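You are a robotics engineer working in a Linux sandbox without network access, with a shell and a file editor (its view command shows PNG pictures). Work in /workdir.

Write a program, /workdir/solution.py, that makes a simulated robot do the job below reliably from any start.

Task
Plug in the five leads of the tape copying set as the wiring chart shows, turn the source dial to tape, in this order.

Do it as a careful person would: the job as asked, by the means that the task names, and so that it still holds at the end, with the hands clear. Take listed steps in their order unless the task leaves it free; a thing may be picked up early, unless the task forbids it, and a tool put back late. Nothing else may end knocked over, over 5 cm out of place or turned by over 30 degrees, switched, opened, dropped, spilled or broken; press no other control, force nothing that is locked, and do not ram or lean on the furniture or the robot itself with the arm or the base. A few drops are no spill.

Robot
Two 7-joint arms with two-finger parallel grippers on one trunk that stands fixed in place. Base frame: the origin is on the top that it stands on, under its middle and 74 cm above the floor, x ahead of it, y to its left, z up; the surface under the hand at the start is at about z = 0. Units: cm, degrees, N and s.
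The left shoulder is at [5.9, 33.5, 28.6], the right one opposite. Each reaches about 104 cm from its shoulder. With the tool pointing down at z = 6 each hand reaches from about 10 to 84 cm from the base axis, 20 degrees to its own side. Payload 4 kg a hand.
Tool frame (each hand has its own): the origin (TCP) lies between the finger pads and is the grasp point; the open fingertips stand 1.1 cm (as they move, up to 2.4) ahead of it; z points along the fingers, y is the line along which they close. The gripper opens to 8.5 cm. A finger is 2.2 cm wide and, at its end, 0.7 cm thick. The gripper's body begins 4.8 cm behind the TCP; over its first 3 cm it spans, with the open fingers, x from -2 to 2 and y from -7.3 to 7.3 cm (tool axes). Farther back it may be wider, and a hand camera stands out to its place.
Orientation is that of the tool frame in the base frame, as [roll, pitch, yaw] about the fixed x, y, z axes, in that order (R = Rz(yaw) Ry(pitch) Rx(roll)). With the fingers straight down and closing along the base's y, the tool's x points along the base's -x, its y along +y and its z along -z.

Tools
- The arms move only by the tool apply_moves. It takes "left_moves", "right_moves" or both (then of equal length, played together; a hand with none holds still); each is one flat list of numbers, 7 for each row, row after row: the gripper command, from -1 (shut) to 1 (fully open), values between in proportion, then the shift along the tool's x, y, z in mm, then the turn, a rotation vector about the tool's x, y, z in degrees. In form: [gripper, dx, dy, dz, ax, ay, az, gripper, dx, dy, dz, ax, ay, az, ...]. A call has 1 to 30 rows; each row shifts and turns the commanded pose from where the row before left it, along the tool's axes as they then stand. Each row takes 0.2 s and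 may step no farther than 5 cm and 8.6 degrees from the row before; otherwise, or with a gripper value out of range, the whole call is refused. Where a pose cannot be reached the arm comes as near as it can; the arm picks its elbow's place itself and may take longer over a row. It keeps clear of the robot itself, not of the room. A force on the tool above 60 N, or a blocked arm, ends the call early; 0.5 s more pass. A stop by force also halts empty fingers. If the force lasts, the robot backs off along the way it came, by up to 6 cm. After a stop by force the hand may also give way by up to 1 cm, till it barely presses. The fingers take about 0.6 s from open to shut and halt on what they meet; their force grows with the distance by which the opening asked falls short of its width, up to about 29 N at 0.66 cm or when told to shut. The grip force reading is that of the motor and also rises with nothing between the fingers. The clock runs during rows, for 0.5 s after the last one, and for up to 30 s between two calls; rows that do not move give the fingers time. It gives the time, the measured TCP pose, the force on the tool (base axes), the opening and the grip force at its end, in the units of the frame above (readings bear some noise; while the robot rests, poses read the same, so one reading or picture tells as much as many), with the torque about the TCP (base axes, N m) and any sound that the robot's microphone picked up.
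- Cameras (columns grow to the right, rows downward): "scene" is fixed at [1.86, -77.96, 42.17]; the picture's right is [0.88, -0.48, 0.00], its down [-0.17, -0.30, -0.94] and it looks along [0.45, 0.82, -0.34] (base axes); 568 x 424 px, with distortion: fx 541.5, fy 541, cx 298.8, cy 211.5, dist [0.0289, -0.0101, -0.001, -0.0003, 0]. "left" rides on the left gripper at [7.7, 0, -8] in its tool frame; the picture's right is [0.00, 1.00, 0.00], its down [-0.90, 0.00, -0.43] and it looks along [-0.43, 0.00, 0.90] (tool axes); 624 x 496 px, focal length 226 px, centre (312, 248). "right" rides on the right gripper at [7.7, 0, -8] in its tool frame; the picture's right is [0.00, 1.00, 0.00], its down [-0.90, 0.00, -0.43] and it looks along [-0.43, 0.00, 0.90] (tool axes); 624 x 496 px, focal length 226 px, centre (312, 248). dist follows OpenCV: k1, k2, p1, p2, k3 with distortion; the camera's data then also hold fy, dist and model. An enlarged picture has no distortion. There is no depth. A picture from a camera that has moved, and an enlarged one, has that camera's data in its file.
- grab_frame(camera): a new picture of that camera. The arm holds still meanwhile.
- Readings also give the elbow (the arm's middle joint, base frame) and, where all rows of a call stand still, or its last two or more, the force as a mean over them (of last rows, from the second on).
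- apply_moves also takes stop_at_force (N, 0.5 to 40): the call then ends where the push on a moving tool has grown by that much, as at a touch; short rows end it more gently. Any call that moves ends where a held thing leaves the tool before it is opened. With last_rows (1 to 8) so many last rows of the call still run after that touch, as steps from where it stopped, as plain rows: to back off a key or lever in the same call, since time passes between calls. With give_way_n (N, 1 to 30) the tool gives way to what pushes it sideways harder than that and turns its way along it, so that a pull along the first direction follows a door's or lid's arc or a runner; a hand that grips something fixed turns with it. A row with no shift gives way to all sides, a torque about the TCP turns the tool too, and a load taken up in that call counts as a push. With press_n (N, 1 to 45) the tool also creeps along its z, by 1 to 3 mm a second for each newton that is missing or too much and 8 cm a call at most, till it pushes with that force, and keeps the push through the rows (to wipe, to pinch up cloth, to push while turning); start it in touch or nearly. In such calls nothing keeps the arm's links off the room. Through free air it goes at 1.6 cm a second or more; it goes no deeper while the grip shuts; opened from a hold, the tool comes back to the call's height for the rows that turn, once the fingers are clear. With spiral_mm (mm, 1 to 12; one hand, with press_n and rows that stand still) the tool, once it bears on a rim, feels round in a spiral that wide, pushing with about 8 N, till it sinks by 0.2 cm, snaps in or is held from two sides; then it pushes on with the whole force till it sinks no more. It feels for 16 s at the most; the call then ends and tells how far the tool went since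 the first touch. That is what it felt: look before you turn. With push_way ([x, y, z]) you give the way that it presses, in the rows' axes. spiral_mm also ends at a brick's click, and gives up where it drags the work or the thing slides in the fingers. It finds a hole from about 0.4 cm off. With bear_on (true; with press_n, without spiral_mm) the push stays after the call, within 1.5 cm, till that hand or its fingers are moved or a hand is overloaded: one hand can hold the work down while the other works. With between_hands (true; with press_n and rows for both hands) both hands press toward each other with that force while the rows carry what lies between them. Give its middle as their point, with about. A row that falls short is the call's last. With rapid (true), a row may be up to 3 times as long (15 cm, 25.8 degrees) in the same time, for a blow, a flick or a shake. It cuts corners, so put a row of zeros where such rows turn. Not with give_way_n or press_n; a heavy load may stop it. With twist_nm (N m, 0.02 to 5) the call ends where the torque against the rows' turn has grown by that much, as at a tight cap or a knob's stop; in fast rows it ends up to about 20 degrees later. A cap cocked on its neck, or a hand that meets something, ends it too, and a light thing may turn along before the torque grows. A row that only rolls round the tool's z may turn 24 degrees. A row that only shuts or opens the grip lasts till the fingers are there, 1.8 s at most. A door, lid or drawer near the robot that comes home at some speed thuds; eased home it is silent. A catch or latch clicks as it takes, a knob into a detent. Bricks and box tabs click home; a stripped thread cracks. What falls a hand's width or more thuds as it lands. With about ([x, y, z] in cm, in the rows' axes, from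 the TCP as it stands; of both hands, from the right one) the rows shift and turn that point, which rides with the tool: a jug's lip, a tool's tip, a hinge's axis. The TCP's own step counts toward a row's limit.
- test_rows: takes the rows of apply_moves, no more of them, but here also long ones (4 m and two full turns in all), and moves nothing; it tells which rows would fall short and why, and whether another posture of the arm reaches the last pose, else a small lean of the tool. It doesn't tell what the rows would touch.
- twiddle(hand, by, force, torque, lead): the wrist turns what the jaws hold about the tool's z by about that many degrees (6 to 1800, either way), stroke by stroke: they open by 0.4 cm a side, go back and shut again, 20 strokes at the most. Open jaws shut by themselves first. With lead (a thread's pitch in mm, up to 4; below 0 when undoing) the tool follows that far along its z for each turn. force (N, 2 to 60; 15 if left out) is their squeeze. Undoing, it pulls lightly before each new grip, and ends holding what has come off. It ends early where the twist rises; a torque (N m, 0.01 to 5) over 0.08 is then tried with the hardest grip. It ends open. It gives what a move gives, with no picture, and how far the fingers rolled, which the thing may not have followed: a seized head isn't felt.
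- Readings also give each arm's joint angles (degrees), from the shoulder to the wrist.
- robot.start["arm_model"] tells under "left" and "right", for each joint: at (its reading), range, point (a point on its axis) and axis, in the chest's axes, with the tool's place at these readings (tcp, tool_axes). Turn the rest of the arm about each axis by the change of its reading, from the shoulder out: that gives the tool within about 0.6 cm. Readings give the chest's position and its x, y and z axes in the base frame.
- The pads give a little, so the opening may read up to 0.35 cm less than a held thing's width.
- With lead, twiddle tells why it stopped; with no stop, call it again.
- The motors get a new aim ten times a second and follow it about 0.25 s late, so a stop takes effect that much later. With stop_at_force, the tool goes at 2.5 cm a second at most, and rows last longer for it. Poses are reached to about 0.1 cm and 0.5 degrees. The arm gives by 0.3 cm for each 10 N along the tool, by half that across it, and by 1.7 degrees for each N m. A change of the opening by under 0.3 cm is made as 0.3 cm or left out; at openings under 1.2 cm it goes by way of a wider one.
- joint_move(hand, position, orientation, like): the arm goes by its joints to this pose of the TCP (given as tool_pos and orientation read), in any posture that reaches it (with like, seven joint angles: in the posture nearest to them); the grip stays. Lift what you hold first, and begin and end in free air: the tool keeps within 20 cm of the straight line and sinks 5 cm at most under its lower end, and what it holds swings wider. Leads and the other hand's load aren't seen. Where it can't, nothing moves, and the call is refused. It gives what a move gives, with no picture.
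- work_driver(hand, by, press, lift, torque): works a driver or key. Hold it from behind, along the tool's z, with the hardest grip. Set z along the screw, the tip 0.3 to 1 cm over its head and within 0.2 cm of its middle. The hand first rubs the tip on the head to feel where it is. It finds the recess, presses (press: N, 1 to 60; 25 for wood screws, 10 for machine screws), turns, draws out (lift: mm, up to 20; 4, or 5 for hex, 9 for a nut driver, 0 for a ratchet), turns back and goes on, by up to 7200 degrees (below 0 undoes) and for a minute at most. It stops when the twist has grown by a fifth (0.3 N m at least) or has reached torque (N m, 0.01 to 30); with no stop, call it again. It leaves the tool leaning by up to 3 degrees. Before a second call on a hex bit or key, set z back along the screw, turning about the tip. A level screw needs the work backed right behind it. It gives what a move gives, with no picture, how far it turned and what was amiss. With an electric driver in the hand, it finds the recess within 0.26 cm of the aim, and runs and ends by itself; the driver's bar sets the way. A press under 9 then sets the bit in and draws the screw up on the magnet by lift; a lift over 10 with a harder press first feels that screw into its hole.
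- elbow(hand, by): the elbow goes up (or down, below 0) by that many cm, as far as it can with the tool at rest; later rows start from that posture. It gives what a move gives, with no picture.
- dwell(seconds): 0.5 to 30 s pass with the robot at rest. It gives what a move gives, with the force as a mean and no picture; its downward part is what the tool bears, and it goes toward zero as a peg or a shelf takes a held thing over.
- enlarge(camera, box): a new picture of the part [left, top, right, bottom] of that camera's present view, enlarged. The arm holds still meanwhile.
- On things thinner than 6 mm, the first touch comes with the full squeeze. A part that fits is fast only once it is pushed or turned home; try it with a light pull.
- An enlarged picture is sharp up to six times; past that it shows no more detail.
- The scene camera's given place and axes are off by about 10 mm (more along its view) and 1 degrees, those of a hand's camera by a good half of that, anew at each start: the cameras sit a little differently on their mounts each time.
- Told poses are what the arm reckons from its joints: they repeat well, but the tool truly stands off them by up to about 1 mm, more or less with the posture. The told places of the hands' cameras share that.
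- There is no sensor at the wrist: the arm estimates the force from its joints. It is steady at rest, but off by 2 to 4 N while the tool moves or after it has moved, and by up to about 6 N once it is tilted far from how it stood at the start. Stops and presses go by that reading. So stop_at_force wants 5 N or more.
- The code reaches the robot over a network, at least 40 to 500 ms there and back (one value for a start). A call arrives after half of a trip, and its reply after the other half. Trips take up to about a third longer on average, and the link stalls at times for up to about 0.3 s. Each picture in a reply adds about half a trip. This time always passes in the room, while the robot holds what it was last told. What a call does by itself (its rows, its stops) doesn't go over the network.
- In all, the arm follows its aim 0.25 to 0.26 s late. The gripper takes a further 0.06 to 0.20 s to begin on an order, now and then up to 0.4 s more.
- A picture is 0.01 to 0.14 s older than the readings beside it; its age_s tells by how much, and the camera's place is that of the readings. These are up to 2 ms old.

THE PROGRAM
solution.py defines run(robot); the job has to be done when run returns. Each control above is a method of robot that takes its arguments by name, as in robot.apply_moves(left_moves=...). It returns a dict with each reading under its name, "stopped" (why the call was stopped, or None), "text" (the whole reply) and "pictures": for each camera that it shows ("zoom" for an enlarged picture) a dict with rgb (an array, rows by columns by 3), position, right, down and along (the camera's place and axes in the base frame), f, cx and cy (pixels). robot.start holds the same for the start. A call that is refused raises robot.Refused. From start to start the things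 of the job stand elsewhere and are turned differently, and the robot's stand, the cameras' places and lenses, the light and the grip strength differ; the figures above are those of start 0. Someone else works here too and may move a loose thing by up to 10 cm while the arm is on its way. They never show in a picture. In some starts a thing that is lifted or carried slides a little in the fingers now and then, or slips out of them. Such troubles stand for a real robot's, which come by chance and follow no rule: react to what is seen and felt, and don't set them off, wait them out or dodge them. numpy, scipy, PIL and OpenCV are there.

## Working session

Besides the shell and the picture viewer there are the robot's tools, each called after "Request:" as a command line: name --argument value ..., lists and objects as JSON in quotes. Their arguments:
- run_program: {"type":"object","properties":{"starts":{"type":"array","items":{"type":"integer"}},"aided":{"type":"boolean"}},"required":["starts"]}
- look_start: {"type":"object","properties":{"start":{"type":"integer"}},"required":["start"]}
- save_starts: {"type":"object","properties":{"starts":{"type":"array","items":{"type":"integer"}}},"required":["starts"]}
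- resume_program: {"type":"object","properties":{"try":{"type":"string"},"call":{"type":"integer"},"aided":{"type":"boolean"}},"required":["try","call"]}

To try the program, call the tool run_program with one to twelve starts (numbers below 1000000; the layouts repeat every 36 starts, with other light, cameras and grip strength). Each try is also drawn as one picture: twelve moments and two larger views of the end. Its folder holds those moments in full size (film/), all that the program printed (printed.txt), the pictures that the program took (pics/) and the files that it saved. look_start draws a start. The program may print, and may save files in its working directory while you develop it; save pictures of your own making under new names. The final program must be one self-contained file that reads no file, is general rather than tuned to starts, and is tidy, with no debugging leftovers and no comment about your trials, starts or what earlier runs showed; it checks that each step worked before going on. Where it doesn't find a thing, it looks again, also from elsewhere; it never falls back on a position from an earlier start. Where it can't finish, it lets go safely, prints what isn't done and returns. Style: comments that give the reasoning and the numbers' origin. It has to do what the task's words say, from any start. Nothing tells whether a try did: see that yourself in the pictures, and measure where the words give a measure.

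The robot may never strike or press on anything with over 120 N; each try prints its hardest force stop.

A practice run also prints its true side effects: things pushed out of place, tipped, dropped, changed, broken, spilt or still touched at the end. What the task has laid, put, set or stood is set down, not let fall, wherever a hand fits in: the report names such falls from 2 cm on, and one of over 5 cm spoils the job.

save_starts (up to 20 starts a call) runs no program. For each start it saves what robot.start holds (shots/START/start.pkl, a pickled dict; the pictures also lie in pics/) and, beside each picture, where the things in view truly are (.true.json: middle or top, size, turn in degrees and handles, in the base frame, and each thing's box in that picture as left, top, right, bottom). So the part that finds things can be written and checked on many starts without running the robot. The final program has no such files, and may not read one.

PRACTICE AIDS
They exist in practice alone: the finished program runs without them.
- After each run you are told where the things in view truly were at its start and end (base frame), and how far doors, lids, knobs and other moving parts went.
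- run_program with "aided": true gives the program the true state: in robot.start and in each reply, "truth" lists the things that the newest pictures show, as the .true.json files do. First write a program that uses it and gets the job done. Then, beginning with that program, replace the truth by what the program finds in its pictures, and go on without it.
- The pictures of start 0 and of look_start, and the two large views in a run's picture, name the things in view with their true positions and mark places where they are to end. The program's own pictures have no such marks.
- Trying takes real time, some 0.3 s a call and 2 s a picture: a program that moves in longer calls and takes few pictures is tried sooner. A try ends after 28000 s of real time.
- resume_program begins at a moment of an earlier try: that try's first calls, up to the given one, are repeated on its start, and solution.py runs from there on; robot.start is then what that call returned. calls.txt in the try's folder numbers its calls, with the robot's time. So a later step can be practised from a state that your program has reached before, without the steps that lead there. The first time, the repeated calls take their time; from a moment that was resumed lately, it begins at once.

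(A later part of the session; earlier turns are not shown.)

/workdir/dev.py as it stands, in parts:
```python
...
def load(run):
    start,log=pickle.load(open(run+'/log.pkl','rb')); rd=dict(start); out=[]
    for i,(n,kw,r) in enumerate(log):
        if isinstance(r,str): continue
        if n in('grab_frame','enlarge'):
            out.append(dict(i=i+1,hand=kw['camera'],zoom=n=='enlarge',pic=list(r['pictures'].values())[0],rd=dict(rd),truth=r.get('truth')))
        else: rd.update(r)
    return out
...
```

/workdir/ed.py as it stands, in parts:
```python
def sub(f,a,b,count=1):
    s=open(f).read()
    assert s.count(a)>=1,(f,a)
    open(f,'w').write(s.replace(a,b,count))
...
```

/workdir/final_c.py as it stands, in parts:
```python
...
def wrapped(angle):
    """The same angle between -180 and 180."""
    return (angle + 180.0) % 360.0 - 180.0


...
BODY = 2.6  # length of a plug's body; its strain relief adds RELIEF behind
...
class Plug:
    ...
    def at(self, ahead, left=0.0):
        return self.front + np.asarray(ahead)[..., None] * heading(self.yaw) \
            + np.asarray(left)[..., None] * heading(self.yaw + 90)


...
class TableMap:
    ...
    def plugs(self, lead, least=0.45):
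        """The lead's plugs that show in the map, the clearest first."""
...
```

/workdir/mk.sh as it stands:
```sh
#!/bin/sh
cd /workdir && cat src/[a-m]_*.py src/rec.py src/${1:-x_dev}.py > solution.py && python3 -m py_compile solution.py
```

```bash
cd /workdir && sed -n 1068,1488p solution.py
```

```text
    # ------------------------------------------------------------ handling things

    def nudge(self, device, left, slant=0.0, distance=5.0):
        """Push on a device's front with the shut fingers, so far left of its middle. Returns how far it went."""
        arm, ahead, way = self.arm, heading(device.yaw), heading(device.yaw + slant)
        # The fingertips bear on the plain part of the front, just above the sockets' rings.
        point = device.front + left * heading(device.yaw + 90) + (RING + 0.3) * UP
        touch, axes = Grip(10, 0.0, FINGER).pose(point, device.yaw)
        run_up = 1.0 / (way @ ahead)
        place = touch - run_up * way
        arm.travel((place + 4 * UP, axes), (place, axes), (place + 3 * way, axes))
        if arm.opening > 0:
            arm.set_opening(0.0)
        arm.move((place, axes), step=1.0, stop_at_force=10)
        arm.push(way, run_up + distance, 24, step=0.12)  # the devices slide at 9 to 22 N
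        gone = (arm.place - touch) @ way
        arm.play(arm.rows([(arm.place - 1.2 * ahead, axes), (arm.place - 1.2 * ahead + 4 * UP, axes)]))
        return gone

    def stand_off(self, device):
        """How far a device stands before the line of the settled ones, and by how many degrees it is turned from it."""
        line = max(self.settled.values(), key=lambda other: other.front[0])
        # A device may not end up turned by 30 degrees from how it was found.
        goal = np.clip(line.yaw, *(self.found_yaw.setdefault(device, device.yaw) + np.array([-26, 26])))
        return (line.front - device.front) @ heading(line.yaw), device.yaw - goal

    def settle(self, device, label):
        """Slide a device squarely against the batten behind it, which then holds it against the push of a plug.

        A device that touches the batten with one corner only would swing round under that push and jam the plug."""
        width = device.size[0]
        for rounds in range(6):
            self.measure(device, label, 18 if device.name in self.settled else 24)
            if rounds and width > 10:
                self.settled[device.name] = dataclasses.replace(device)
            gap, skew = self.stand_off(device) if self.settled else (np.inf, device.yaw)
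            side = np.copysign(1, skew)  # the side that is further from the batten
            if device.plugged or rounds == 5 or (gap < 0.6 and abs(skew) < 2):
                return
            if width > 10:
                # A push 5.9 cm from the middle of a long box leaves its other end about where it is.
                gone = [self.nudge(device, 5.9 * side * way) for way in (1, -1, 1)]
                device.front = device.front + np.mean(gone[1:]) * heading(device.yaw)
                continue
            if gap > 0.4 + width / 2 * np.sin(np.radians(abs(skew))):
                device.front = device.front + self.nudge(device, 0.0, distance=min(gap + 0.6, 5.0)) * heading(device.yaw)
            if abs(skew) >= 2:
                # Pushed near a front corner, the box turns about a point 6 cm back on its other side; the finger follows.
                turn, lever = np.clip(skew, -12, 12), width - 1.3
                slant = side * np.degrees(np.arctan2(6, lever)) - turn / 2
                gone = self.nudge(device, side * (width / 2 - 1.3), slant, np.hypot(6, lever) * np.radians(abs(turn)) + 0.5)
                device.front = device.front + 0.8 * gone * heading(device.yaw + slant)
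                device.yaw -= turn

    def pick_up(self, plan, route):
        """Look at a plan's plug from near by and shut the fingers on it. Returns the plug and the grip as it came out.

        route gives, for a plug and a grip, the poses that are to follow; nothing is taken unless they are in reach."""
        self.take_over(plan.arm)
        arm = plan.arm
        self.failed.append(plan)  # until it has worked
        plug = self.look_closely(plan.plug, plan.plug.yaw + plan.grip.turn)
        for name, label in plug.lead.ends:
            if np.linalg.norm(plug.front - self.devices[name].socket(label)) < 2:  # to lift it would drag the device
                self.devices[name].plugged.setdefault(label, False)
                raise Trouble(f"the {plug.lead.colour} plug is not loose but sticks in its socket")
        grip = Grip.from_table(plug, plan.grip.tilt, plan.grip.behind, plan.grip.turn)
        place, axes = grip.pose(plug.front, plug.yaw, plug.dip)
        arm.set_opening(plug.lead.width + PLAY)
        arm.travel((place + 2.5 * UP, axes), (place, axes), *route(plug, grip))
        arm.play(arm.rows([(place, axes)], step=0.5), stop_at_force=10)
        high = arm.place[2] - place[2]
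        # Only a plug that is to go into a socket must be held just so; any other may come with a cord.
        if high > (0.2 if plan.end else 0.45):
            raise Trouble(f"the fingers met something {high:.1f} cm above the table")
        arm.set_opening(0.0)
        gap = arm.read("finger_gap")
        if abs(gap - plug.lead.width) > (0.22 if plan.end else 0.55):
            arm.set_opening(max(gap, plug.lead.width) + PLAY)
            raise Trouble(f"the fingers shut on {gap:.1f} cm, which is not a {plug.lead.colour} plug")
        return plug, dataclasses.replace(grip, drop=grip.drop - (high + arm.place[2] - place[2]) / 2)

    def carry_way(self, plug, grip, front, yaw):
        """Poses that lift a lying plug and take it there, with the tool as upright as the reach allows."""
        start = plug.front * (1, 1, 0) + CARRY * UP
        turn, upright = wrapped(yaw - plug.yaw), grip.tilt * np.cos(np.radians(grip.turn))
        poses = [grip.pose(start, plug.yaw, plug.dip)]
        for share in np.linspace(0, 1, 5)[1:]:
            choices = [grip.pose(start + share * (front - start), plug.yaw + share * turn, upright + lean)
                       for lean in sorted(range(-28, 29, 4), key=abs)]
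            poses.append(max(choices, key=lambda pose: min(self.arm.ease(pose), 1.5)))
        return poses

    def check_grip(self, lead):
        """The opening must be that of the plug's body, but for the give of the pads."""
        if abs(self.arm.read("finger_gap") - lead.width) > 0.22:
            raise Trouble(f"the {lead.colour} plug slipped out of the fingers")

    def lay_aside(self, lead):
        """Lift a whole lead by one plug, which draws it out from among the others, and lay it down at its berth."""
        plugs, table = self.loose_plugs(lead)
        side = np.sign(lead.berth)
        yaw = 20 * side  # the way that this side's wrist likes it
        spot, ahead = self.middle + (-7, lead.berth, lead.height / 2), heading(yaw)

        def plans_for(plug):
            return (plan for plan in self.takes(plug, table, (0, 10, -10, 20), (GRIP, 0.6, 2.4), (0, 180))
                    if plan.arm.side == side and self.can_put(plan, spot, yaw))

        # A cord that lies on this one before its bend, 25 cm from the plug, would be lifted with it.
        plans = [dataclasses.replace(plan, cost=plan.cost + abs(plan.grip.tilt) / 20 + max(0, 32 - table.uppermost(plug)) / 10)
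                 for plug in plugs for plan in plans_for(plug)]
        if not plans:
            return self.relay(plugs, table, spot - (0, 25 * side, 0), plans_for)
        plan = min(plans, key=lambda plan: plan.cost)
        across = heading(yaw + 90) * (4 if plan.plug is plugs[0] else -4)

        def route(plug, grip):
            # The cord keeps the bend of its U. The far plug lands first; then the hand goes back and forth to lay the U.
            laying = (3 * ahead - across + HANGING * UP, 3 * ahead - across + (HANGING - 6) * UP,
                      -12 * ahead - across / 2 + 21 * UP, -11 * ahead + across + 12 * UP, across + 2 * UP)
            points = [(plug.front + CARRY * UP, plug.yaw), (plug.at(-6) + HANGING * UP, plug.yaw),
                      *((spot + point, yaw) for point in laying)]
            return [plan.arm.reachable(*grip.pose(*point)) for point in points]

        plug, grip = self.pick_up(plan, route)
        plan.arm.move(*route(plug, grip), step=2.0, stop_at_force=SNAG)
        if plan.arm.read("finger_gap") < 0.2:
            raise Trouble(f"the {lead.colour} lead slipped out of the fingers")
        self.let_go()
        self.lies_at[lead.colour] = spot[1]
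        self.failed.remove(plan)

    def free_spots(self, plugs, table, goal):
        """Poses in which one of the plugs could be laid on free table, with their costs, those near the goal first."""
        lead = plugs[0].lead
        anchor = next((self.devices[name].socket(label) for name, label in lead.ends if self.state((name, label)) is not None),
                      None)
        taken = np.max([share for colour, share in table.share.items() if colour != lead.colour], axis=0) + ~table.open
        spots = []
        for back, left in itertools.product((5, 7, 10, 14, 18), np.arange(-55, 56, 2.5)):
            spot = Plug(lead, self.middle + (-back, left, lead.height / 2), 0.0)
            if anchor is not None:
                # The further it lies from the plugged end, the more the cord turns a plug outward.
                aside = spot.front[1] - anchor[1]
                spot.yaw = np.sign(aside) * np.clip((abs(aside) - 14) * 3.5, 0, 80)
                if np.linalg.norm(spot.front - anchor) > 32:  # the cord must stay slack
                    continue
            cost = np.linalg.norm(spot.front - goal) \
                + 300 * np.mean(table.value(taken, spot.at(*patch((-6, 2.5), (-2.2, 2.2), 0.15).T)) > 0.5) \
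                + 50 * self.in_the_way(spot) + sum(20 for front in (*self.spots, *(plug.front for plug in plugs))
                                                   if np.linalg.norm(spot.front - front) < 4)
            spots.append((cost / 10, spot))
        return sorted(spots, key=lambda spot: spot[0])

    def relay(self, plugs, table, goal, plans_for):
        """Lay one of the plugs down afresh near the goal, so that there are plans for it even if it then turns a little."""
        lead = plugs[0].lead
        takes = [plan for plug in plugs for plan in self.takes(plug, table, (0, 10, -10, 20, -20), (GRIP, 0.6, 2.4), (0, 180))]
        takes.sort(key=lambda plan: plan.cost + abs(plan.grip.tilt) / 20)
        choices = []
        for cost, spot in self.free_spots(plugs, table, goal):
            if choices and cost > min(choice[0] for choice in choices):
                break
            plan = next((plan for plan in takes if self.can_put(plan, spot.front, spot.yaw)), None)
            if plan:
                cost += plan.cost + abs(plan.grip.tilt) / 20 + np.mean([
                    min((then.cost for then in plans_for(dataclasses.replace(spot, yaw=spot.yaw + turn))), default=8)
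                    for turn in (-15, 15)])
                choices.append((cost, plan, spot))
        if not choices:
            raise Trouble(f"no hand can get at the {lead.colour} lead")
        cost, plan, spot = min(choices, key=lambda choice: choice[0])

        def route(plug, grip):
            # The last stretch goes the way that the plug points, so that the cord does not turn it when it is let go.
            return [*self.carry_way(plug, grip, spot.at(-4) + CARRY * UP, spot.yaw), grip.pose(spot.front + 1.5 * UP, spot.yaw)]

        plug, grip = self.pick_up(plan, route)
        plan.arm.move(*route(plug, grip), step=2.0, stop_at_force=SNAG)
        self.let_go()
        self.spots.append(spot.front)
        self.lies_at[lead.colour] = spot.front[1]
        self.failed.remove(plan)

    def release(self, ahead):
        """Let go of a plug in a socket and rise clear of it."""
        self.arm.set_opening(2.6)
        self.arm.shift(4 * UP - 0.5 * ahead)

    def grip_as_seen(self, lead, grip):
        """The grip, corrected by a look at the held plug."""
        arm = self.arm
        view = arm.look(arm.place + arm.axes[:, 2] * 2, 5)
        shift = grip.seen_shift(view, arm.tool_seen(view), lead)
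        if abs(shift) < 0.65:  # the picture is searched no further
            return dataclasses.replace(grip, behind=grip.behind + shift)
        if self.tries < 2:
            raise Trouble(f"the {lead.colour} plug sits askew in the fingers")
        return grip

    def enter(self, lead, grip, socket, yaw):
        """Feel for the socket's hole with the pin. Returns how far the plug then is short of its seat.

        The fingers centre a plug sideways, so a miss is one of height. The mouth takes a pin from about 0.18 off, hence
        the steps of 0.2; the first aim is a little high, since the cord's weight draws a held plug down."""
        arm, ahead = self.arm, heading(yaw)
        for higher in (0.06, 0.26, -0.14, 0.46, -0.34):
            seat, axes = grip.pose(socket + higher * UP, yaw)
            arm.move((seat - (lead.pin + 0.5) * ahead, axes))
            self.check_grip(lead)
            arm.snapped = False
            met = arm.push(ahead, lead.pin + 2.0, 15)["stopped"]
            short = (seat - arm.place) @ ahead
            if not (met or arm.snapped):
                break
            # A pin that stands on the device's front comes away freely; one that has entered holds on.
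            if arm.snapped or short < lead.pin - 0.2 or arm.push(-ahead, 1.0, 6)["stopped"]:
                return short
        arm.push(-ahead, 5.0, 6)
        raise Trouble(f"the {lead.colour} plug missed its socket")

    def connect(self, plan):
        """Take a plug from the table and push it into its socket."""
        self.take_over(plan.arm)
        arm, lead = plan.arm, plan.plug.lead
        device, label = self.devices[plan.end[0]], plan.end[1]
        self.settle(device, label)
        socket, ahead = device.socket(label), heading(device.yaw)
        before, over = socket - (lead.pin + 0.8) * ahead, (CARRY - SOCKET_Z) * UP
        stage = socket - STAGE * ahead + over
        plug, grip = self.pick_up(plan, lambda plug, grip: [*self.carry_way(plug, grip, stage, device.yaw), *(
            grip.pose(front, device.yaw) for front in (before, socket + 0.5 * ahead))])
        arm.move(*self.carry_way(plug, grip, stage, device.yaw), step=2.0, stop_at_force=SNAG)
        self.check_grip(lead)
        self.lifts[lead.colour] = LIFTS  # it has been carried over the other cords, so it can no longer lie under them
        grip = self.grip_as_seen(lead, grip)
        arm.move(grip.pose(before + over, device.yaw), grip.pose(before, device.yaw), step=1.0, stop_at_force=SNAG)
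        device.plugged[label] = False  # whatever goes wrong from here on, it may stick in the socket
        arm.drive(ahead, self.enter(lead, grip, socket, device.yaw) + 1.2)
        device.plugged[label] = arm.snapped
        self.failed.remove(plan)
        self.release(ahead)

    def press_home(self, lead, end):
        """Push a started plug home from behind its body, where the pads cannot slide off it or hold it askew."""
        device, label = self.devices[end[0]], end[1]
        plug = self.plug_in_socket(lead, end)
        if plug is None:
            del device.plugged[label]
            return
        aside = (plug.front - device.socket(label)) @ heading(device.yaw + 90)
        if abs(aside) > 0.5:  # the device has swung round
            device.front, device.yaw = device.front + aside * heading(device.yaw + 90), plug.yaw
        ahead = heading(device.yaw)
        # The more the tool leans, the harder the wrist can push.
        tilts = [tilt for tilt in (45, 35, 25, 10, 0) if tilt <= (10, 35, 45)[min(self.presses[end], 2)]]
        for tilt, arm in itertools.product(tilts, sorted(self.arms, key=lambda arm: arm is not self.arm)):
            place, axes = Grip.behind_body(tilt).pose(plug.front, device.yaw)
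            if arm.ease((place, axes), (place + 2 * ahead, axes)) > 1:
                break
        self.presses[end] += 1
        self.take_over(arm)
        arm.set_opening(2.6)
        arm.travel((place + 3 * UP, axes), (place, axes), (place + 2 * ahead, axes))
        arm.move((place, axes), step=1.0, stop_at_force=10)
        arm.set_opening(0.0)
        arm.snapped = False
        if arm.read("finger_gap") < 0.15:  # what was seen lies on the table below the socket
            del device.plugged[label]
        else:
            arm.drive(ahead, 2.0)
            device.plugged[label] = arm.snapped
        self.release(ahead)

    def dial_pointer(self, axis, yaw):
        self.view_above(axis - 3 * heading(yaw), yaw)
        return read_dial(self.arm.look(axis, 6), axis)

    def turn_dial(self):
        """Take the dial by its bar and turn it to TAPE, which is its end stop."""
        converter = self.devices["audio converter"]
        self.take_over(self.arm_for(converter.front[1]))
        self.measure(converter, "MIC")
        axis = converter.front + DIAL_BACK * heading(converter.yaw) + (DIAL_TOP - SOCKET_Z) * UP
        goal, yaw = converter.yaw + TAPE, self.dial_pointer(axis, converter.yaw)
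        if abs(wrapped(yaw - goal)) > 6:
            place = axis + (TIP - 1.2) * UP  # the fingertips reach 1.2 down the bar's sides
            turn = [(place, tool_axes(angle)) for angle in np.linspace(yaw, goal - 2, 4)]
            self.take_over(max(self.arms, key=lambda arm: min(arm.ease(*turn), 4) + (arm is self.arm) * (-1) ** self.tries))
            arm = self.arm
            arm.set_opening(2.6)
            arm.travel((place + 3 * UP, turn[0][1]), *turn)
            arm.move(turn[0], step=1.0, stop_at_force=10)
            arm.set_opening(0.0)
            arm.play(arm.rows(turn[1:], turn=4.5), twist_nm=0.8)
            arm.set_opening(2.6)
            arm.shift(5 * UP)
            off = abs(wrapped(self.dial_pointer(axis, converter.yaw) - goal))
            if off > 6:
                raise Trouble(f"the dial stands {off:.0f} degrees off TAPE")
        self.dial_set = True

    # ------------------------------------------------------------ the steps in their order

    def find_converter(self):
        converter = self.devices["audio converter"]
        self.take_over(self.arms[0])
        likeness, front, yaw = find_device(self.calibrate(), converter, (30.0, 56.0), (-40.0, 30.0))
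        if likeness < 0.25:
            raise Trouble("the audio converter was not found")
        converter.front, converter.yaw = front, yaw

    def set_up(self):
        """Calibrate the cameras, find the devices and settle them, each half of the row with its own arm."""
        battery, player, converter, drive, speaker = self.devices.values()
        for arm in self.arms:
            self.persist(arm.park)
        self.persist(self.find_converter)
        self.persist(self.find_beside, player, converter, 1)
        self.persist(self.find_beside, battery, player, 1)
        self.persist(self.settle, player, "REC R")
        self.persist(self.settle, battery, "9V OUT")
        self.persist(self.take_over, self.arms[1])
        self.persist(self.calibrate)
        self.persist(self.find_beside, drive, converter, -1)
        self.persist(self.find_beside, speaker, drive, -1)
        for device, label in ((converter, "MIC"), (speaker, "IN"), (drive, "DATA")):
            self.persist(self.settle, device, label)

    def in_the_way(self, plug):
        """Whether a plug of a wholly loose lead lies where the loop of an earlier lead hangs or will hang.

        From there it could only be taken by threading its cord through that loop, which would drag the devices."""
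        spans = [sorted(self.devices[name].socket(label)[1] for name, label in earlier.ends)
                 for earlier in LEADS[:LEADS.index(plug.lead)]]
        return all(self.state(end) is None for end in plug.lead.ends) and plug.front[0] > self.middle[0] - LOOP \
            and any(right - 5 < plug.front[1] < left + 5 for right, left in spans)

    def next_plug(self, lead):
        """Do the next thing that gets the lead's plugs nearer to being home."""
        for end in lead.ends:
            if self.state(end) is False and self.presses[end] < PRESSES:
                return self.press_home(lead, end)
        plugs, table = self.loose_plugs(lead)
        for other in reversed(LEADS[LEADS.index(lead):]):
            seen = table.plugs(other, 0.55)
            if self.lifts[other.colour] < LIFTS and any(map(self.in_the_way, seen)):
                self.lies_at[other.colour] = np.mean([plug.front[1] for plug in seen])
                self.lay_aside(other)
                self.lifts[other.colour] += 1
                return
        ends = [end for end in lead.ends if self.state(end) is None]
        middle = np.mean([self.devices[name].socket(label) for name, label in ends], axis=0)
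        # The plug on the side to which the lead must go leads the way, so that the cord is not crossed.
        leftward = middle[1] > self.lies_at[lead.colour]
        plans = [dataclasses.replace(plan, cost=plan.cost + 1.5 * (len(plugs) > 1 and leftward == bool(index))
                                     + 4 * (index != place))
                 for (index, plug), (place, end) in itertools.product(enumerate(plugs), enumerate(ends))
                 for plan in self.insertions(plug, table, end)]
        if self.tries == 3 and len(ends) == 2 and lead.round:  # a flat plug might land on its back
            return self.lay_aside(lead)
        if not plans or self.tries in (2, 4):
            return self.relay(plugs, table, middle - (10, 0, SOCKET_Z),
                              lambda plug: (plan for end in ends for plan in self.insertions(plug, table, end)))
        plan = min(plans, key=lambda plan: plan.cost)
        self.connect(plan)

    def wanting(self, end):
        """Whether there is still something to try for this socket."""
        return self.state(end) is None or (not self.state(end) and self.presses[end] < PRESSES)

    def inspect(self, lead, end):
        """See that a plug has not been drawn out again by the later work."""
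        device, label = self.devices[end[0]], end[1]
        plug = self.plug_in_socket(lead, end)
        if plug is None:
            del device.plugged[label]
        elif (device.socket(label) - plug.front) @ heading(device.yaw) > 0.3:  # twice the error of this look
            device.plugged[label] = False

    def work(self):
        """The leads first, in up to three rounds with a look at every plug after each; the dial only after that."""
        self.set_up()
        for _ in range(3):
            for lead in LEADS:
                with contextlib.suppress(Trouble):  # the other leads are still worth doing, and this one gets another round
                    for _ in range(12):  # two plugs, with room for laying aside and for further pushes
                        if any(map(self.wanting, lead.ends)):
                            self.persist(self.next_plug, lead)
            for lead, end in sorted(SOCKETS, key=lambda pair: self.devices[pair[1][0]].socket(pair[1][1])[1]):
                if self.state(end):
                    self.persist(self.inspect, lead, end)
            if not any(self.wanting(end) for _, end in SOCKETS):
                return self.persist(self.turn_dial)

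    def leave(self):
        """End with the hands empty and out of the way."""
        with contextlib.suppress(Trouble):
            self.let_go()
        for arm in [self.arm] if self.arm else self.arms:
            with contextlib.suppress(Trouble):
                self.persist(arm.park)

    def left_undone(self):
        undone = [f"the {lead.colour} lead is not home in {end[1]} of the {end[0]}"
                  for lead, end in SOCKETS if not self.state(end)]
        return undone + ["the source dial is not at TAPE"] * (not self.dial_set)


def run(robot):
    job = Job(robot)
    try:
        job.work()
    except Trouble as trouble:
        print(f"Giving up: {trouble}.")
    finally:
        job.leave()
    undone = job.left_undone()
    print(f"Not done: {'; '.join(undone)}." if undone else "All five leads are plugged in and the dial is at TAPE.")
```

```bash
cd /workdir && grep -n "def look_closely" -A28 src/g_job.py && cat ed.py && cat t35.py | head -60 && sed -n 560,708p solution.py
```

```text
229:    def look_closely(self, plug, yaw):
230-        """The plug as it lies now, seen from above and 10 cm to either side with the tool at this yaw."""
231-        lead, middle, sightings = plug.lead, plug.at(-BODY / 2), []
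232-        for left in (10, -10, 0):
233-            with contextlib.suppress(Unreachable):
234-                self.view_above(plug.at(-BODY / 2, left) - 3 * heading(yaw), yaw)
235-                view = self.arm.look(middle, 4)
236-                table = self.table_map([view], middle[0] + np.array([-9, 9]), middle[1] + np.array([-9, 9]), 0.05,
237-                                       lead.height / 2)
238-                # Seen at a slant, a body covers more of the map than its own width.
239-                slope = abs((view.eye - middle) @ heading(plug.yaw + 90)) / view.eye[2]
240-                width = lead.width * np.hypot(1, slope) if lead.round else lead.width + lead.height * slope
241-                sightings += [(view.eye, seen) for seen in table.plugs(dataclasses.replace(lead, width=width))
242-                              if np.linalg.norm(seen.front - plug.front) < 1.8 and abs(wrapped(seen.yaw - plug.yaw)) < 30][:1]
243-            if len(sightings) == 2:
244-                if abs((sightings[0][0] - sightings[1][0]) @ heading(plug.yaw + 90)) > 7:
245-                    return triangulate(lead, sightings)
246-                break
247-        if not sightings:
248-            raise Trouble(f"the {lead.colour} plug is no longer where it was")
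249-        return dataclasses.replace(sightings[-1][1], lead=lead)
250-
251-    def plug_in_socket(self, lead, end):
252-        """The plug that sticks in a socket, seen from above; None where there is none."""
253-        device = self.devices[end[0]]
254-        socket, ahead = device.socket(end[1]), heading(device.yaw)
255-        self.take_over(self.arm_for(socket[1]))
256-        self.view_above(socket - 3 * ahead, device.yaw)
257-        table = TableMap([self.arm.look(socket - 2 * ahead, 5)], socket[0] + np.array([-9, 4]), socket[1] + np.array([-6, 6]),
def sub(f,a,b,count=1):
    s=open(f).read()
    assert s.count(a)>=1,(f,a)
    open(f,'w').write(s.replace(a,b,count))
def between(f,a,b,new):
    s=open(f).read(); i=s.index(a); j=s.index(b,i+1) if b else len(s)
    open(f,'w').write(s[:i]+new+s[j:])
A,B,C,D,E_,F,G=['/workdir/src/'+n for n in ('a_base.py','b_arm.py','c_calib.py','d_devices.py','e_leads.py','f_grip.py','g_job.py')]
import pickle, sys, numpy as np
g = {}; exec(compile(open('final_a.py').read(), 'final_a', 'exec'), g)
class Replay:
    class Refused(Exception): pass
    def __init__(s, run): s.start, s.log = pickle.load(open(run + '/log.pkl', 'rb')); s.i = 0
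    def __getattr__(s, name):
        def call(**kw):
            n, _, r = s.log[s.i]; s.log[s.i] = None; s.i += 1
            if n != name: raise KeyboardInterrupt(f'diverged at {s.i}')
            if isinstance(r, str): raise s.Refused(r)
            return r
        return call
plain = g['find_device']; seen = []
def both(views, device, xr, yr):
    a = plain(views, device, xr, yr)
    if len(views) == 1 and len(device.sockets) - len(device.plugged) > 3:
        b = plain(views, device, xr, np.mean(yr) + np.array([-12., 12.]))
        seen.append((round(a[0], 2), round(b[0], 2), round(float(np.linalg.norm(a[1] - b[1])), 2)))
    return a
g['find_device'] = both
for run in sys.argv[1:]:
    seen.clear()
    try: g['Job'](Replay(run)).work()
    except BaseException as e: print('  ', repr(e))
    print(run, len(seen), 'least', min(seen), 'differing', [s for s in seen if s[2] > 0.3], flush=True)
    def at(self, ahead, left=0.0):
        return self.front + np.asarray(ahead)[..., None] * heading(self.yaw) \
            + np.asarray(left)[..., None] * heading(self.yaw + 90)


def triangulate(lead, sightings):
    """A lying plug in space, from two (eye, plug as drawn on the table's map) pairs taken from either side of it.

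    A bent cord lifts a plug's tail by up to 25 degrees, and a plug may lie on another cord."""
    rays = [(eye, (plug.at(-BODY / 2) - eye) / np.linalg.norm(plug.at(-BODY / 2) - eye)) for eye, plug in sightings]
    across = [np.eye(3) - np.outer(ray, ray) for _, ray in rays]
    middle = np.linalg.solve(sum(across), sum(part @ eye for part, (eye, _) in zip(across, rays)))
    axis = np.cross(*(np.cross(ray, heading(plug.yaw)) for (_, ray), (_, plug) in zip(rays, sightings)))
    axis *= np.sign(axis @ heading(sightings[0][1].yaw)) / np.linalg.norm(axis)
    yaw, dip = np.degrees([np.arctan2(axis[1], axis[0]), -np.arcsin(axis[2])])
    dip *= abs(dip) > 3  # less is within the error of the measurement
    sin, cos = np.sin(np.radians(dip)), np.cos(np.radians(dip))
    # The height at which it rests on the table, by a rounded rim or by its pin's point, is surer than the measured one.
    resting = max(lead.height / 2 * cos + (BODY / 2 - 0.1) * abs(sin), 0.08 + (BODY / 2 + lead.pin) * sin)
    middle[2] -= 0.12  # a plug's lit top shows better than its shaded underside
    if middle[2] < resting + 0.3:  # on a cord it would lie 0.4 higher
        middle[2] = resting
    return Plug(lead, middle + BODY / 2 * (cos * heading(yaw) - sin * UP), yaw, 1.0, dip)


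def patch(ahead, left, cell=0.1):
    """The (ahead, left) pairs of a rectangle's points."""
    axes = [np.linspace(*span, max(2, round((span[1] - span[0]) / cell) + 1)) for span in (ahead, left)]
    return np.stack(np.meshgrid(*axes, indexing="ij"), -1).reshape(-1, 2)


class TableMap:
    """The table from above, at the height of a lying plug's axis, with each cell's share of each lead's colour."""

    def __init__(self, views, x_range, y_range, cell, hidden=(), height=0.6):
        self.cell, self.origin = cell, np.array([x_range[0], y_range[0]])
        grid = np.meshgrid(np.arange(*x_range, cell), np.arange(*y_range, cell), indexing="ij")
        points = np.stack([*grid, np.full_like(grid[0], height)], -1)
        self.rgb, nearest = np.zeros(points.shape, np.uint8), np.full(points.shape[:2], np.inf)
        self.open = np.zeros(points.shape[:2], bool)
        self.share = {lead.colour: np.zeros(points.shape[:2], np.float32) for lead in LEADS}
        for view in views:
            seen = view.sees(points)
            shapes = np.zeros(view.rgb.shape[:2], np.uint8)
            for corners in hidden:
                cv2.fillConvexPoly(shapes, cv2.convexHull(view.project(corners).clip(-2e4, 2e4).astype(np.int32)), 1)
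            table = seen & (view.sample(points, shapes) == 0)
            # Each cell is taken from the view that has it nearest to its middle.
            off_middle = np.linalg.norm(view.project(points) - view.project(points[seen].mean(0)), axis=-1) \
                if seen.any() else np.inf
            better = table & (off_middle < nearest)
            if not better.any():
                continue
            rgb = view.sample(points, view.rgb)
            for colour, share in self.colour_shares(rgb, table).items():
                self.share[colour][better] = share[better]
            self.rgb[better], nearest[better] = rgb[better], off_middle[better]
            self.open |= better

    def colour_shares(self, rgb, table):
        """Colours are taken relative to the wood nearby, which cancels the light and the camera's cast."""
        filled = np.where(table[..., None], rgb, np.median(rgb[table], axis=0)).astype(np.uint8)
        small = cv2.resize(filled, None, fx=self.cell / 0.2, fy=self.cell / 0.2, interpolation=cv2.INTER_AREA)
        wood = cv2.resize(cv2.medianBlur(small, 27), rgb.shape[1::-1])  # over 5 cm, where plugs and cords are the lesser part
        ratio = np.log((cv2.GaussianBlur(filled.astype(np.float32), (0, 0), 0.6) + 4) / (wood + np.float32(4)))
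        tint, light = ratio[..., (0, 2)] - ratio[..., 1:2], ratio[..., 1]
        shares = {}
        for lead in LEADS:
            own = np.array(lead.tint, np.float32)
            share = tint @ own / (own @ own)
            agreement = tint @ own / (np.linalg.norm(tint, axis=-1) * np.linalg.norm(own) + 1e-6)
            shares[lead.colour] = np.clip((share - 0.2) / 0.5, 0, 1) * np.clip((agreement - 0.8) / 0.1, 0, 1)
        # White, blue and bare metal have the same tint against wood; white is the light one, blue the strong one.
        shares["blue"] *= np.clip((tint[..., 1] - 0.35) / 0.15, 0, 1)
        shares["white"] *= np.clip((light + 0.16) / 0.12, 0, 1) * (1 - shares["blue"])
        return shares

    def value(self, image, points):
        """A map's values at points; zero outside of it."""
        cells = ((np.asarray(points)[..., :2] - self.origin) / self.cell).astype(np.float32)
        rows = cells.reshape(-1, cells.shape[-2], 2)
        return cv2.remap(image.astype(np.float32, copy=False), rows[..., 1], rows[..., 0],
                         cv2.INTER_LINEAR).reshape(cells.shape[:-1])

    def plug_likeness(self, lead, middles, yaws):
        """How much like a plug, up to 1, the lead's colour lies about each of these middles of a body.

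        Colour on the body and its tail counts for it; colour beside them or where the bare pin should be counts against."""
        half, end = lead.width / 2, BODY / 2
        sides = np.concatenate([patch((-end, end), (half + 0.05, half + 0.35)),
                                patch((-end - RELIEF, -end - 0.1), (0.5, half + 0.2))])
        parts = ((patch((-end + 0.05, end - 0.05), (-half + 0.05, half - 0.05)), 0.7),
                 (patch((-end - RELIEF - 0.3, -end), (-0.15, 0.15)), 0.3),
                 (np.concatenate([sides, sides * (1, -1)]), -0.6),
                 (patch((end + 0.05, end + 0.9), (-half, half)), -0.4))
        cos, sin = np.cos(np.radians(yaws))[:, None], np.sin(np.radians(yaws))[:, None]
        total = 0
        for flat, weight in parts:
            offsets = np.stack([flat[:, 0] * cos - flat[:, 1] * sin, flat[:, 0] * sin + flat[:, 1] * cos], -1)
            total = total + weight * self.value(self.share[lead.colour], middles[:, None] + offsets).mean(1)
        return total

    def crowding(self, plug, behind):
        """From 0 to 1, how much cord lies across the plug's pin or where the fingers go, so far behind its front."""
        half = plug.lead.width / 2
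        beside = patch((-behind - 1.35, -behind + 1.35), (half + 0.25, half + 1.3))
        flat = np.concatenate([beside, beside * (1, -1), patch((0.3, plug.lead.pin + 0.2), (-half - 0.6, half + 0.6))])
        cords = self.value(np.max(list(self.share.values()), axis=0), plug.at(flat[:, 0], flat[:, 1]))
        return float(np.clip((cords > 0.5).sum() * 0.01 / 0.4 - 0.1, 0, 1))

    def uppermost(self, plug):
        """The length of cord from a plug to where another cord first lies on it."""
        others = np.max([share for colour, share in self.share.items() if colour != plug.lead.colour], axis=0)
        own = self.share[plug.lead.colour]
        _, parts = cv2.connectedComponents(((own > 0.3) & (own > others)).astype(np.uint8))
        cell = np.round((plug.at(-BODY / 2)[:2] - self.origin) / self.cell).astype(int)
        part = parts[tuple(np.clip(cell, 0, np.array(parts.shape) - 1))]
        contours, _ = cv2.findContours(((parts == part) & (parts > 0)).astype(np.uint8), cv2.RETR_LIST, cv2.CHAIN_APPROX_NONE)
        return sum(cv2.arcLength(contour, True) for contour in contours) * self.cell / 2

    def fit_plug(self, lead, middle, yaw, reach, turn):
        """The likeliest plug whose body lies within reach of that middle and within turn of that yaw."""
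        pose = np.array([*middle[:2], yaw])
        for reach, turn, step in ((reach, turn, 12.0), (0.3, 12, 3.0), (0.1, 3, 0.75)):
            shifts = np.linspace(-reach, reach, max(7, round(reach / 0.15) + 1))
            poses = pose + np.array(list(itertools.product(shifts, shifts, np.arange(-turn, turn + 0.1, step))))
            scores = self.plug_likeness(lead, poses[:, :2], poses[:, 2])
            pose = poses[scores.argmax()]
        return Plug(lead, np.array([*pose[:2], lead.height / 2]) + BODY / 2 * heading(pose[2]), wrapped(pose[2]),
                    float(scores.max()))

    def plugs(self, lead, least=0.45):
        """The lead's plugs that show in the map, the clearest first."""
        thick = cv2.GaussianBlur(self.share[lead.colour], (0, 0), 0.4 / self.cell, borderType=cv2.BORDER_CONSTANT)
        found = []
        while thick.max() > 0.48 and len(found) < 6:  # a cord alone comes to 0.4
            peak = np.array(np.unravel_index(thick.argmax(), thick.shape))
            found.append(self.fit_plug(lead, self.origin + peak * self.cell, 0.0, 0.9, 180))
            for centre in (peak, (found[-1].at(-BODY / 2)[:2] - self.origin) / self.cell):
                cv2.circle(thick, (round(centre[1]), round(centre[0])), round(1.2 / self.cell), 0, -1)
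        kept = []
        for plug in sorted(found, key=lambda plug: -plug.likeness):
            # A plug's tail can pass for a second, fainter plug: none may overlap a clearer one.
            spine = plug.at(np.linspace(-BODY, 0, 6))[:, None]
            if plug.likeness > least and all(
                    np.linalg.norm(spine - other.at(np.linspace(-BODY - RELIEF, 0, 12)), axis=-1).min() > 0.8
                    for other in kept):
                kept.append(plug)
        return kept
```

```bash
cd /workdir && python3 - <<'E'
from ed import *
sub(G, '''                sightings += [(view.eye, seen) for seen in table.plugs(dataclasses.replace(lead, width=width))
                              if np.linalg.norm(seen.front - plug.front) < 1.8 and abs(wrapped(seen.yaw - plug.yaw)) < 30][:1]
''', '''                # The lead's other plug may lie right beside this one and look just as clear: the nearer one is meant.
                near = sorted(table.plugs(dataclasses.replace(lead, width=width)),
                              key=lambda seen: np.linalg.norm(seen.at(-BODY / 2) - middle))
                sightings += [(view.eye, seen) for seen in near
                              if np.linalg.norm(seen.front - plug.front) < 1.8 and abs(wrapped(seen.yaw - plug.yaw)) < 30][:1]
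''')
E
cat mkres.py; ls runs | tail -30; sed -n 1,200p runs/042_start127/notes.txt | cut -c1-170 | grep -n -i -E "survey|trouble|met|lay|take" | head -40
```

```text
"""python3 mkres.py RUN MAPINDEX [x_file]: build solution.py that resumes at the survey that ended at that call"""
import pickle, sys, subprocess
run, i = sys.argv[1], int(sys.argv[2])
d = pickle.load(open(f'runs/{run}/dev.pkl', 'rb'))
m = [m for m in d['maps'] if m['i'] == i][0]
import os, ast
LIES = ast.literal_eval(os.environ.get('LIES', '{}'))
subprocess.run(['./mk.sh', *sys.argv[3:]])
state = dict(mounts={k: v.tolist() for k, v in d['mounts'].items()}, hand=m['hand'], plugged=m['plugged'],
             devices={n: (f.tolist(), float(y)) for n, (f, y) in m['devices'].items()})
open('solution.py', 'a').write(f'''

STATE = {state!r}


def restore(job):
    for a in job.arms:
        a.mount = np.array(STATE['mounts'][a.name]); a.opening = a.read('finger_gap')
        if a.name == STATE['hand']: job.arm = a
    for n, p in STATE['plugged'].items(): job.devices[n].plugged = p
    for n, (f, y) in STATE['devices'].items(): job.devices[n].front, job.devices[n].yaw = np.array(f), y
    job.settled = {{n: dataclasses.replace(job.devices[n]) for n in ('cassette player', 'audio converter')}}
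    job.lies_at.update({LIES!r})


Job.set_up = restore
''')
040_start2
040_start3
040_start5
040_start7
040_start8
040_start9
041_start0
041_start1
041_start10
041_start14
041_start2
041_start3
041_start5
041_start7
041_start8
041_start9
042_start110
042_start113
042_start115
042_start121
042_start123
042_start127
042_start128
042_start130
042_start134
042_start137
042_start142
042_start9
043_start127
044_start121
2:40 socket cassette player REC R [46.95 16.96  3.69] yaw -0.1 pattern 1.0 like 0.86 share 1.00
3:45 nudged cassette player at -5.9 slant 0 gone 0.2
4:50 nudged cassette player at 5.9 slant 0 gone 0.2
5:55 nudged cassette player at -5.9 slant 0 gone 0.2
6:64 socket cassette player REC R [47.04 16.92  3.7 ] yaw -0.0 pattern -1.0 like 0.85 share 1.00
29:241 TROUBLE next_plug Trouble('the fingers met something 1.1 cm above the table')
34:268 TROUBLE next_plug Trouble('the fingers shut on 0.0 cm, which is not a yellow plug')
38:293 TROUBLE next_plug Trouble('the fingers met something 0.8 cm above the table')
43:320 TROUBLE next_plug Trouble('the fingers shut on 0.0 cm, which is not a yellow plug')
47:346 TROUBLE next_plug Trouble('the fingers met something 0.9 cm above the table')
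52:385 PLAN left white ('cassette player', 'PLAY L') 9 cost 0.4
53:396 socket cassette player PLAY L [47.09 12.44  3.64] yaw -0.2 pattern 1.0 like 0.83 share 1.00
62:416 DONE ('cassette player', 'PLAY L') [0.2, 1.0, -2.8] [-0.24 -0.03  0.07]
91:529 PLAN right red ('cassette player', 'PLAY R') 9 cost 1.1
92:540 socket cassette player PLAY R [47.17  8.65  3.65] yaw -0.2 pattern 0.0 like 0.83 share 1.00
102:565 DONE ('cassette player', 'PLAY R') [-0.1, -0.8, -1.3] [-0.09  0.01  0.05]
103:574 PLAN left yellow ('cassette player', '9V IN') 3 cost 0.9
104:582 socket cassette player 9V IN [47.1  24.47  3.64] yaw -0.2 pattern -0.2 like 0.73 share 1.00
114:603 DONE ('cassette player', '9V IN') [1.4, -0.3, -4.2] [-0.06 -0.03  0.01]
180:818 in socket ('cassette player', 'PLAY R') [ 0.03 -0.03] yaw 0.0 like 0.99
181:824 in socket ('cassette player', 'PLAY L') [0.03 0.03] yaw 0.0 like 0.96
182:827 in socket ('cassette player', '9V IN') [0.03 0.  ] yaw 0.0 like 0.97
```

```bash
cd /workdir && sed -n 20,51p runs/042_start127/notes.txt | cut -c1-200; echo; grep -n -B6 -A3 TROUBLE runs/042_start121/notes.txt | cut -c1-200 | head -50; python3 - <<'E'
import pickle
for r in ('042_start127','042_start121'):
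    d=pickle.load(open(f'runs/{r}/dev.pkl','rb')); print([m['i'] for m in d['maps']])
E
```

```text
187 socket small speaker IN [ 47.04 -33.     3.72] yaw 0.7 pattern 1.5 like 0.87 share 1.00
194 socket disk drive DATA [ 46.99 -23.2    3.72] yaw -1.0 pattern 0.0 like 0.78 share 1.00
202 ASIDE green right Grip(tilt=0, drop=0.5, behind=1.68, turn=0) cost 0.4 upper [19, 29] 1
208 stereo [42.29  6.37  0.73] dip -0.0 apart 42 [0.97, 0.97]
208 plug [43.59  6.29  0.6 ] yaw -4 dip -0
213 picked gap 1.19 high 0.07 grip 28.7
231 ASIDE yellow left Grip(tilt=0, drop=0.5, behind=1.68, turn=0) cost 3.2 upper [51, 51] 1
237 stereo [36.58 15.    0.76] dip -1.1 apart 40 [0.9, 0.89]
237 plug [37.87 15.19  0.6 ] yaw 9 dip -0
241 TROUBLE next_plug Trouble('the fingers met something 1.1 cm above the table')
256 ASIDE yellow left Grip(tilt=0, drop=0.5, behind=1.68, turn=0) cost 3.2 upper [50, 50] 0
262 stereo [36.69 14.2   3.13] dip 24.4 apart 40 [0.85, 0.93]
262 plug [37.82 14.54  2.48] yaw 17 dip 24
267 picked gap 0.00 high -0.01 grip 21.8
268 TROUBLE next_plug Trouble('the fingers shut on 0.0 cm, which is not a yellow plug')
283 ASIDE yellow left Grip(tilt=0, drop=0.5, behind=2.4, turn=0) cost 4.9 upper [51, 51] 1
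289 stereo [36.56 14.98  0.78] dip -1.1 apart 40 [0.89, 0.89]
289 plug [37.85 15.17  0.6 ] yaw 9 dip -0
293 TROUBLE next_plug Trouble('the fingers met something 0.8 cm above the table')
308 ASIDE yellow left Grip(tilt=0, drop=0.5, behind=2.4, turn=0) cost 4.9 upper [51, 51] 0
314 stereo [36.68 14.13  3.29] dip 24.4 apart 40 [0.87, 0.94]
314 plug [37.81 14.48  2.63] yaw 17 dip 24
319 picked gap 0.00 high 0.02 grip 23.0
320 TROUBLE next_plug Trouble('the fingers shut on 0.0 cm, which is not a yellow plug')
335 ASIDE yellow left Grip(tilt=0, drop=0.5, behind=1.68, turn=180) cost 6.0 upper [50, 50] 1
342 stereo [36.53 15.06  0.67] dip -1.1 apart 40 [0.91, 0.92]
342 plug [37.82 15.24  0.6 ] yaw 8 dip -0
346 TROUBLE next_plug Trouble('the fingers met something 0.9 cm above the table')
361 ASIDE yellow left Grip(tilt=0, drop=0.5, behind=2.4, turn=180) cost 4.9 upper [51, 51] 0
367 stereo [36.56 15.02  0.7 ] dip -1.1 apart 36 [0.91, 0.94]
367 plug [37.85 15.2   0.6 ] yaw 8 dip -0
372 picked gap 1.15 high -0.05 grip 28.7

13-140 nudged small speaker at 0.0 slant 0 gone 3.6
14-149 socket small speaker IN [ 41.93 -43.26   3.6 ] yaw -1.4 pattern -1.6 like 0.88 share 1.00
15-156 socket disk drive DATA [ 41.69 -33.57   3.59] yaw -1.9 pattern 0.0 like 0.76 share 1.00
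16-164 ASIDE green right Grip(tilt=0, drop=0.5, behind=1.68, turn=0) cost 0.2 upper [51, 51] 0
17-170 stereo [ 36.39 -11.14   0.56] dip -1.0 apart 43 [0.97, 0.97]
18-170 plug [ 37.62 -11.56   0.6 ] yaw -19 dip -0
19:175 TROUBLE next_plug Unreachable('the right arm does not reach all the way from [ 36. -11.   5.]')
20-183 ASIDE green right Grip(tilt=0, drop=0.5, behind=1.68, turn=0) cost 0.3 upper [51, 51] 1
21-189 stereo [ 34.22 -17.18   0.64] dip -1.1 apart 39 [0.97, 0.97]
22-189 plug [ 35.45 -17.6    0.6 ] yaw -19 dip -0
--
25-219 stereo [34.29 11.61  0.68] dip -0.0 apart 41 [0.89, 0.93]
26-219 plug [35.47 11.05  0.6 ] yaw -26 dip -0
27-224 picked gap 1.20 high -0.07 grip 32.8
28-241 ASIDE red left Grip(tilt=0, drop=0.5, behind=1.68, turn=0) cost 4.4 upper [22, 18] 0
29-250 stereo [24.49  7.27  0.7 ] dip -1.0 apart 41 [0.93, 0.96]
30-250 plug [25.62  6.63  0.6 ] yaw -30 dip -0
31:254 TROUBLE next_plug Trouble('the fingers met something 1.1 cm above the table')
32-266 ASIDE red left Grip(tilt=0, drop=0.5, behind=1.68, turn=0) cost 4.8 upper [22, 18] 1
33-275 stereo [22.49  6.12  0.7 ] dip -0.0 apart 37 [0.96, 0.96]
34-275 plug [23.79  6.    0.6 ] yaw -5 dip -0
35:279 TROUBLE next_plug Trouble('the fingers met something 1.0 cm above the table')
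36-291 ASIDE red left Grip(tilt=0, drop=0.5, behind=2.4, turn=0) cost 6.2 upper [22, 18] 0
37-300 stereo [24.49  7.26  0.76] dip -1.0 apart 41 [0.92, 0.96]
38-300 plug [25.62  6.61  0.6 ] yaw -30 dip -0
39:304 TROUBLE next_plug Trouble('the fingers met something 1.1 cm above the table')
40-316 ASIDE red left Grip(tilt=0, drop=0.5, behind=2.4, turn=0) cost 6.6 upper [22, 18] 1
41-325 stereo [22.5   6.1   0.75] dip -0.0 apart 38 [0.95, 0.95]
42-325 plug [23.8   5.98  0.6 ] yaw -5 dip -0
[198, 202, 205, 208, 224, 231, 234, 237, 249, 256, 259, 262, 276, 283, 286, 289, 301, 308, 311, 314, 328, 335, 339, 342, 354, 361, 364, 367, 385, 399, 402, 425, 429, 432, 435, 450, 461, 464, 492, 506, 509, 529, 543, 550, 574, 585, 588, 609, 620, 623, 643, 658, 661, 681, 695, 699, 726, 738, 741, 763, 774, 777]
[160, 164, 167, 170, 179, 183, 186, 189, 206, 210, 216, 219, 237, 241, 247, 250, 262, 266, 272, 275, 287, 291, 297, 300, 312, 316, 322, 325, 343, 357, 360, 380, 394, 397, 420, 431, 434, 451, 462, 467, 490, 504, 507, 532, 546, 549, 575, 589, 592, 612, 626, 630, 657, 670, 673, 694, 705, 708]
```

```bash
cd /workdir && cat dev.py; cat src/x_dev.py; grep -n "^BODY\|^RELIEF" solution.py; grep -n "Lead(" solution.py; grep -h "press" runs/0[23]*/notes.txt runs/042*/notes.txt | head -8 | cut -c1-160
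```

```text
import pickle, glob, sys, time
import numpy as np, cv2
from mont import mont
np.set_printoptions(precision=2,suppress=True,linewidth=170)
for f in sorted(glob.glob('src/[a-m]_*.py')): exec(compile(open(f).read(),f,'exec'))
def load(run):
    start,log=pickle.load(open(run+'/log.pkl','rb')); rd=dict(start); out=[]
    for i,(n,kw,r) in enumerate(log):
        if isinstance(r,str): continue
        if n in('grab_frame','enlarge'):
            out.append(dict(i=i+1,hand=kw['camera'],zoom=n=='enlarge',pic=list(r['pictures'].values())[0],rd=dict(rd),truth=r.get('truth')))
        else: rd.update(r)
    return out
def calls(run,a,b,text=0):
    start,log=pickle.load(open(run+'/log.pkl','rb'))
    for i in range(a,b+1):
        n,kw,r=log[i-1]
        if isinstance(r,str): print(i,n,'REFUSED',r[:150]); continue
        if 'time' not in r or n in('enlarge','grab_frame','test_rows'): continue
        h=kw.get('hand') or ('left' if 'left_moves' in kw else 'right'); m=np.array(kw.get(h+'_moves',[0]*7)).reshape(-1,7)
        print(i,r['time'],h[0],len(m),'sum',m[:,1:4].sum(0).round(0),{k:v for k,v in kw.items() if k in('press_n','stop_at_force','spiral_mm')} or '',r[h+'_tool_pos'],r[h+'_orientation'],'F',r[h+'_contact_force'],'gap',r[h+'_finger_gap'],r[h+'_grasp_force'],r.get('heard',''),(r['stopped'] or '')[:40])
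        if text: print('    ',[l for l in r['text'].split('\n') if not l.startswith(('left_','right_','chest','time'))])
def pics(run,idx,cols=4,sc=.6,out='v/a.png',crop=None):
    L={l['i']:l for l in load(run)}; ims=[]
    for i in idx:
        im=L[i]['pic']['rgb'][...,::-1]
        if crop: im=im[crop]
        ims.append(cv2.resize(im,None,fx=sc,fy=sc,interpolation=cv2.INTER_AREA))
    cv2.imwrite(out,mont(ims,cols,idx))
def maps(run,sel=None,cols=3,out='v/a.png',close=False,sc=.5):
    M=[m for m in pickle.load(open(run+'/dev.pkl','rb'))['maps'] if (m['cell']<.08)==close and (sel is None or m['i'] in sel)]
    cv2.imwrite(out,mont([cv2.resize(m['rgb'][::-1,::-1,::-1],None,fx=sc,fy=sc,interpolation=cv2.INTER_AREA) for m in M],cols,[m['i'] for m in M]))


NOTES = []
import time
T0 = time.time()
REC = []


def note(*what):
    NOTES.append('%d ' % len(REC[0].log) + ' '.join(str(np.round(w, 2)) if isinstance(w, np.ndarray) else str(w) for w in what))


def run(robot):
    import traceback, pickle
    robot = Recorder(robot)
    REC.append(robot)
    job = Job(robot)
    maps = []
    plain = job.table_map
    def table_map(views, x, y, cell, *more, **kw):
        t = plain(views, x, y, cell, *more, **kw)
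        maps.append(dict(i=len(robot.log), x=x, y=y, cell=cell, rgb=t.rgb, plugged={n: dict(d.plugged) for n, d in job.devices.items()}, hand=job.arm.name,
                         devices={n: (d.front, d.yaw) for n, d in job.devices.items()}))
        return t
    job.table_map = table_map
    try:
        job.work()
    except Exception:
        note(traceback.format_exc()[-700:])
        print(NOTES[-1][-200:])
    finally:
        job.leave()
        robot.save()
        pickle.dump(dict(maps=maps, mounts={a.name: a.mount for a in job.arms}), open('dev.pkl', 'wb'))
        open('notes.txt', 'w').write('\n'.join(NOTES) + '\n')
        print('real %.0f' % (time.time() - T0), 'seated', sum(sum(d.plugged.values()) for d in job.devices.values()), 'dial', job.dial_set, 'started', sum('STARTED' in n for n in NOTES), 'troubles', sum('TROUBLE' in n for n in NOTES))
522:BODY = 2.6  # length of a plug's body; its strain relief adds RELIEF behind
523:RELIEF = 1.1
543:    Lead("white", (("cassette player", "PLAY L"), ("audio converter", "IN L")), (-0.16, 0.30), -12),
544:    Lead("red", (("cassette player", "PLAY R"), ("audio converter", "IN R")), (0.68, 0.25), 30),
545:    Lead("yellow", (("battery pack", "9V OUT"), ("cassette player", "9V IN")), (0.0, -0.56), 53, pin=0.9),
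546:    Lead("blue", (("audio converter", "DATA"), ("disk drive", "DATA")), (-0.53, 0.82), -30, 1.7, 1.0, 0.9),
547:    Lead("green", (("audio converter", "SPKR"), ("small speaker", "IN")), (-0.73, -0.10), -53))
```

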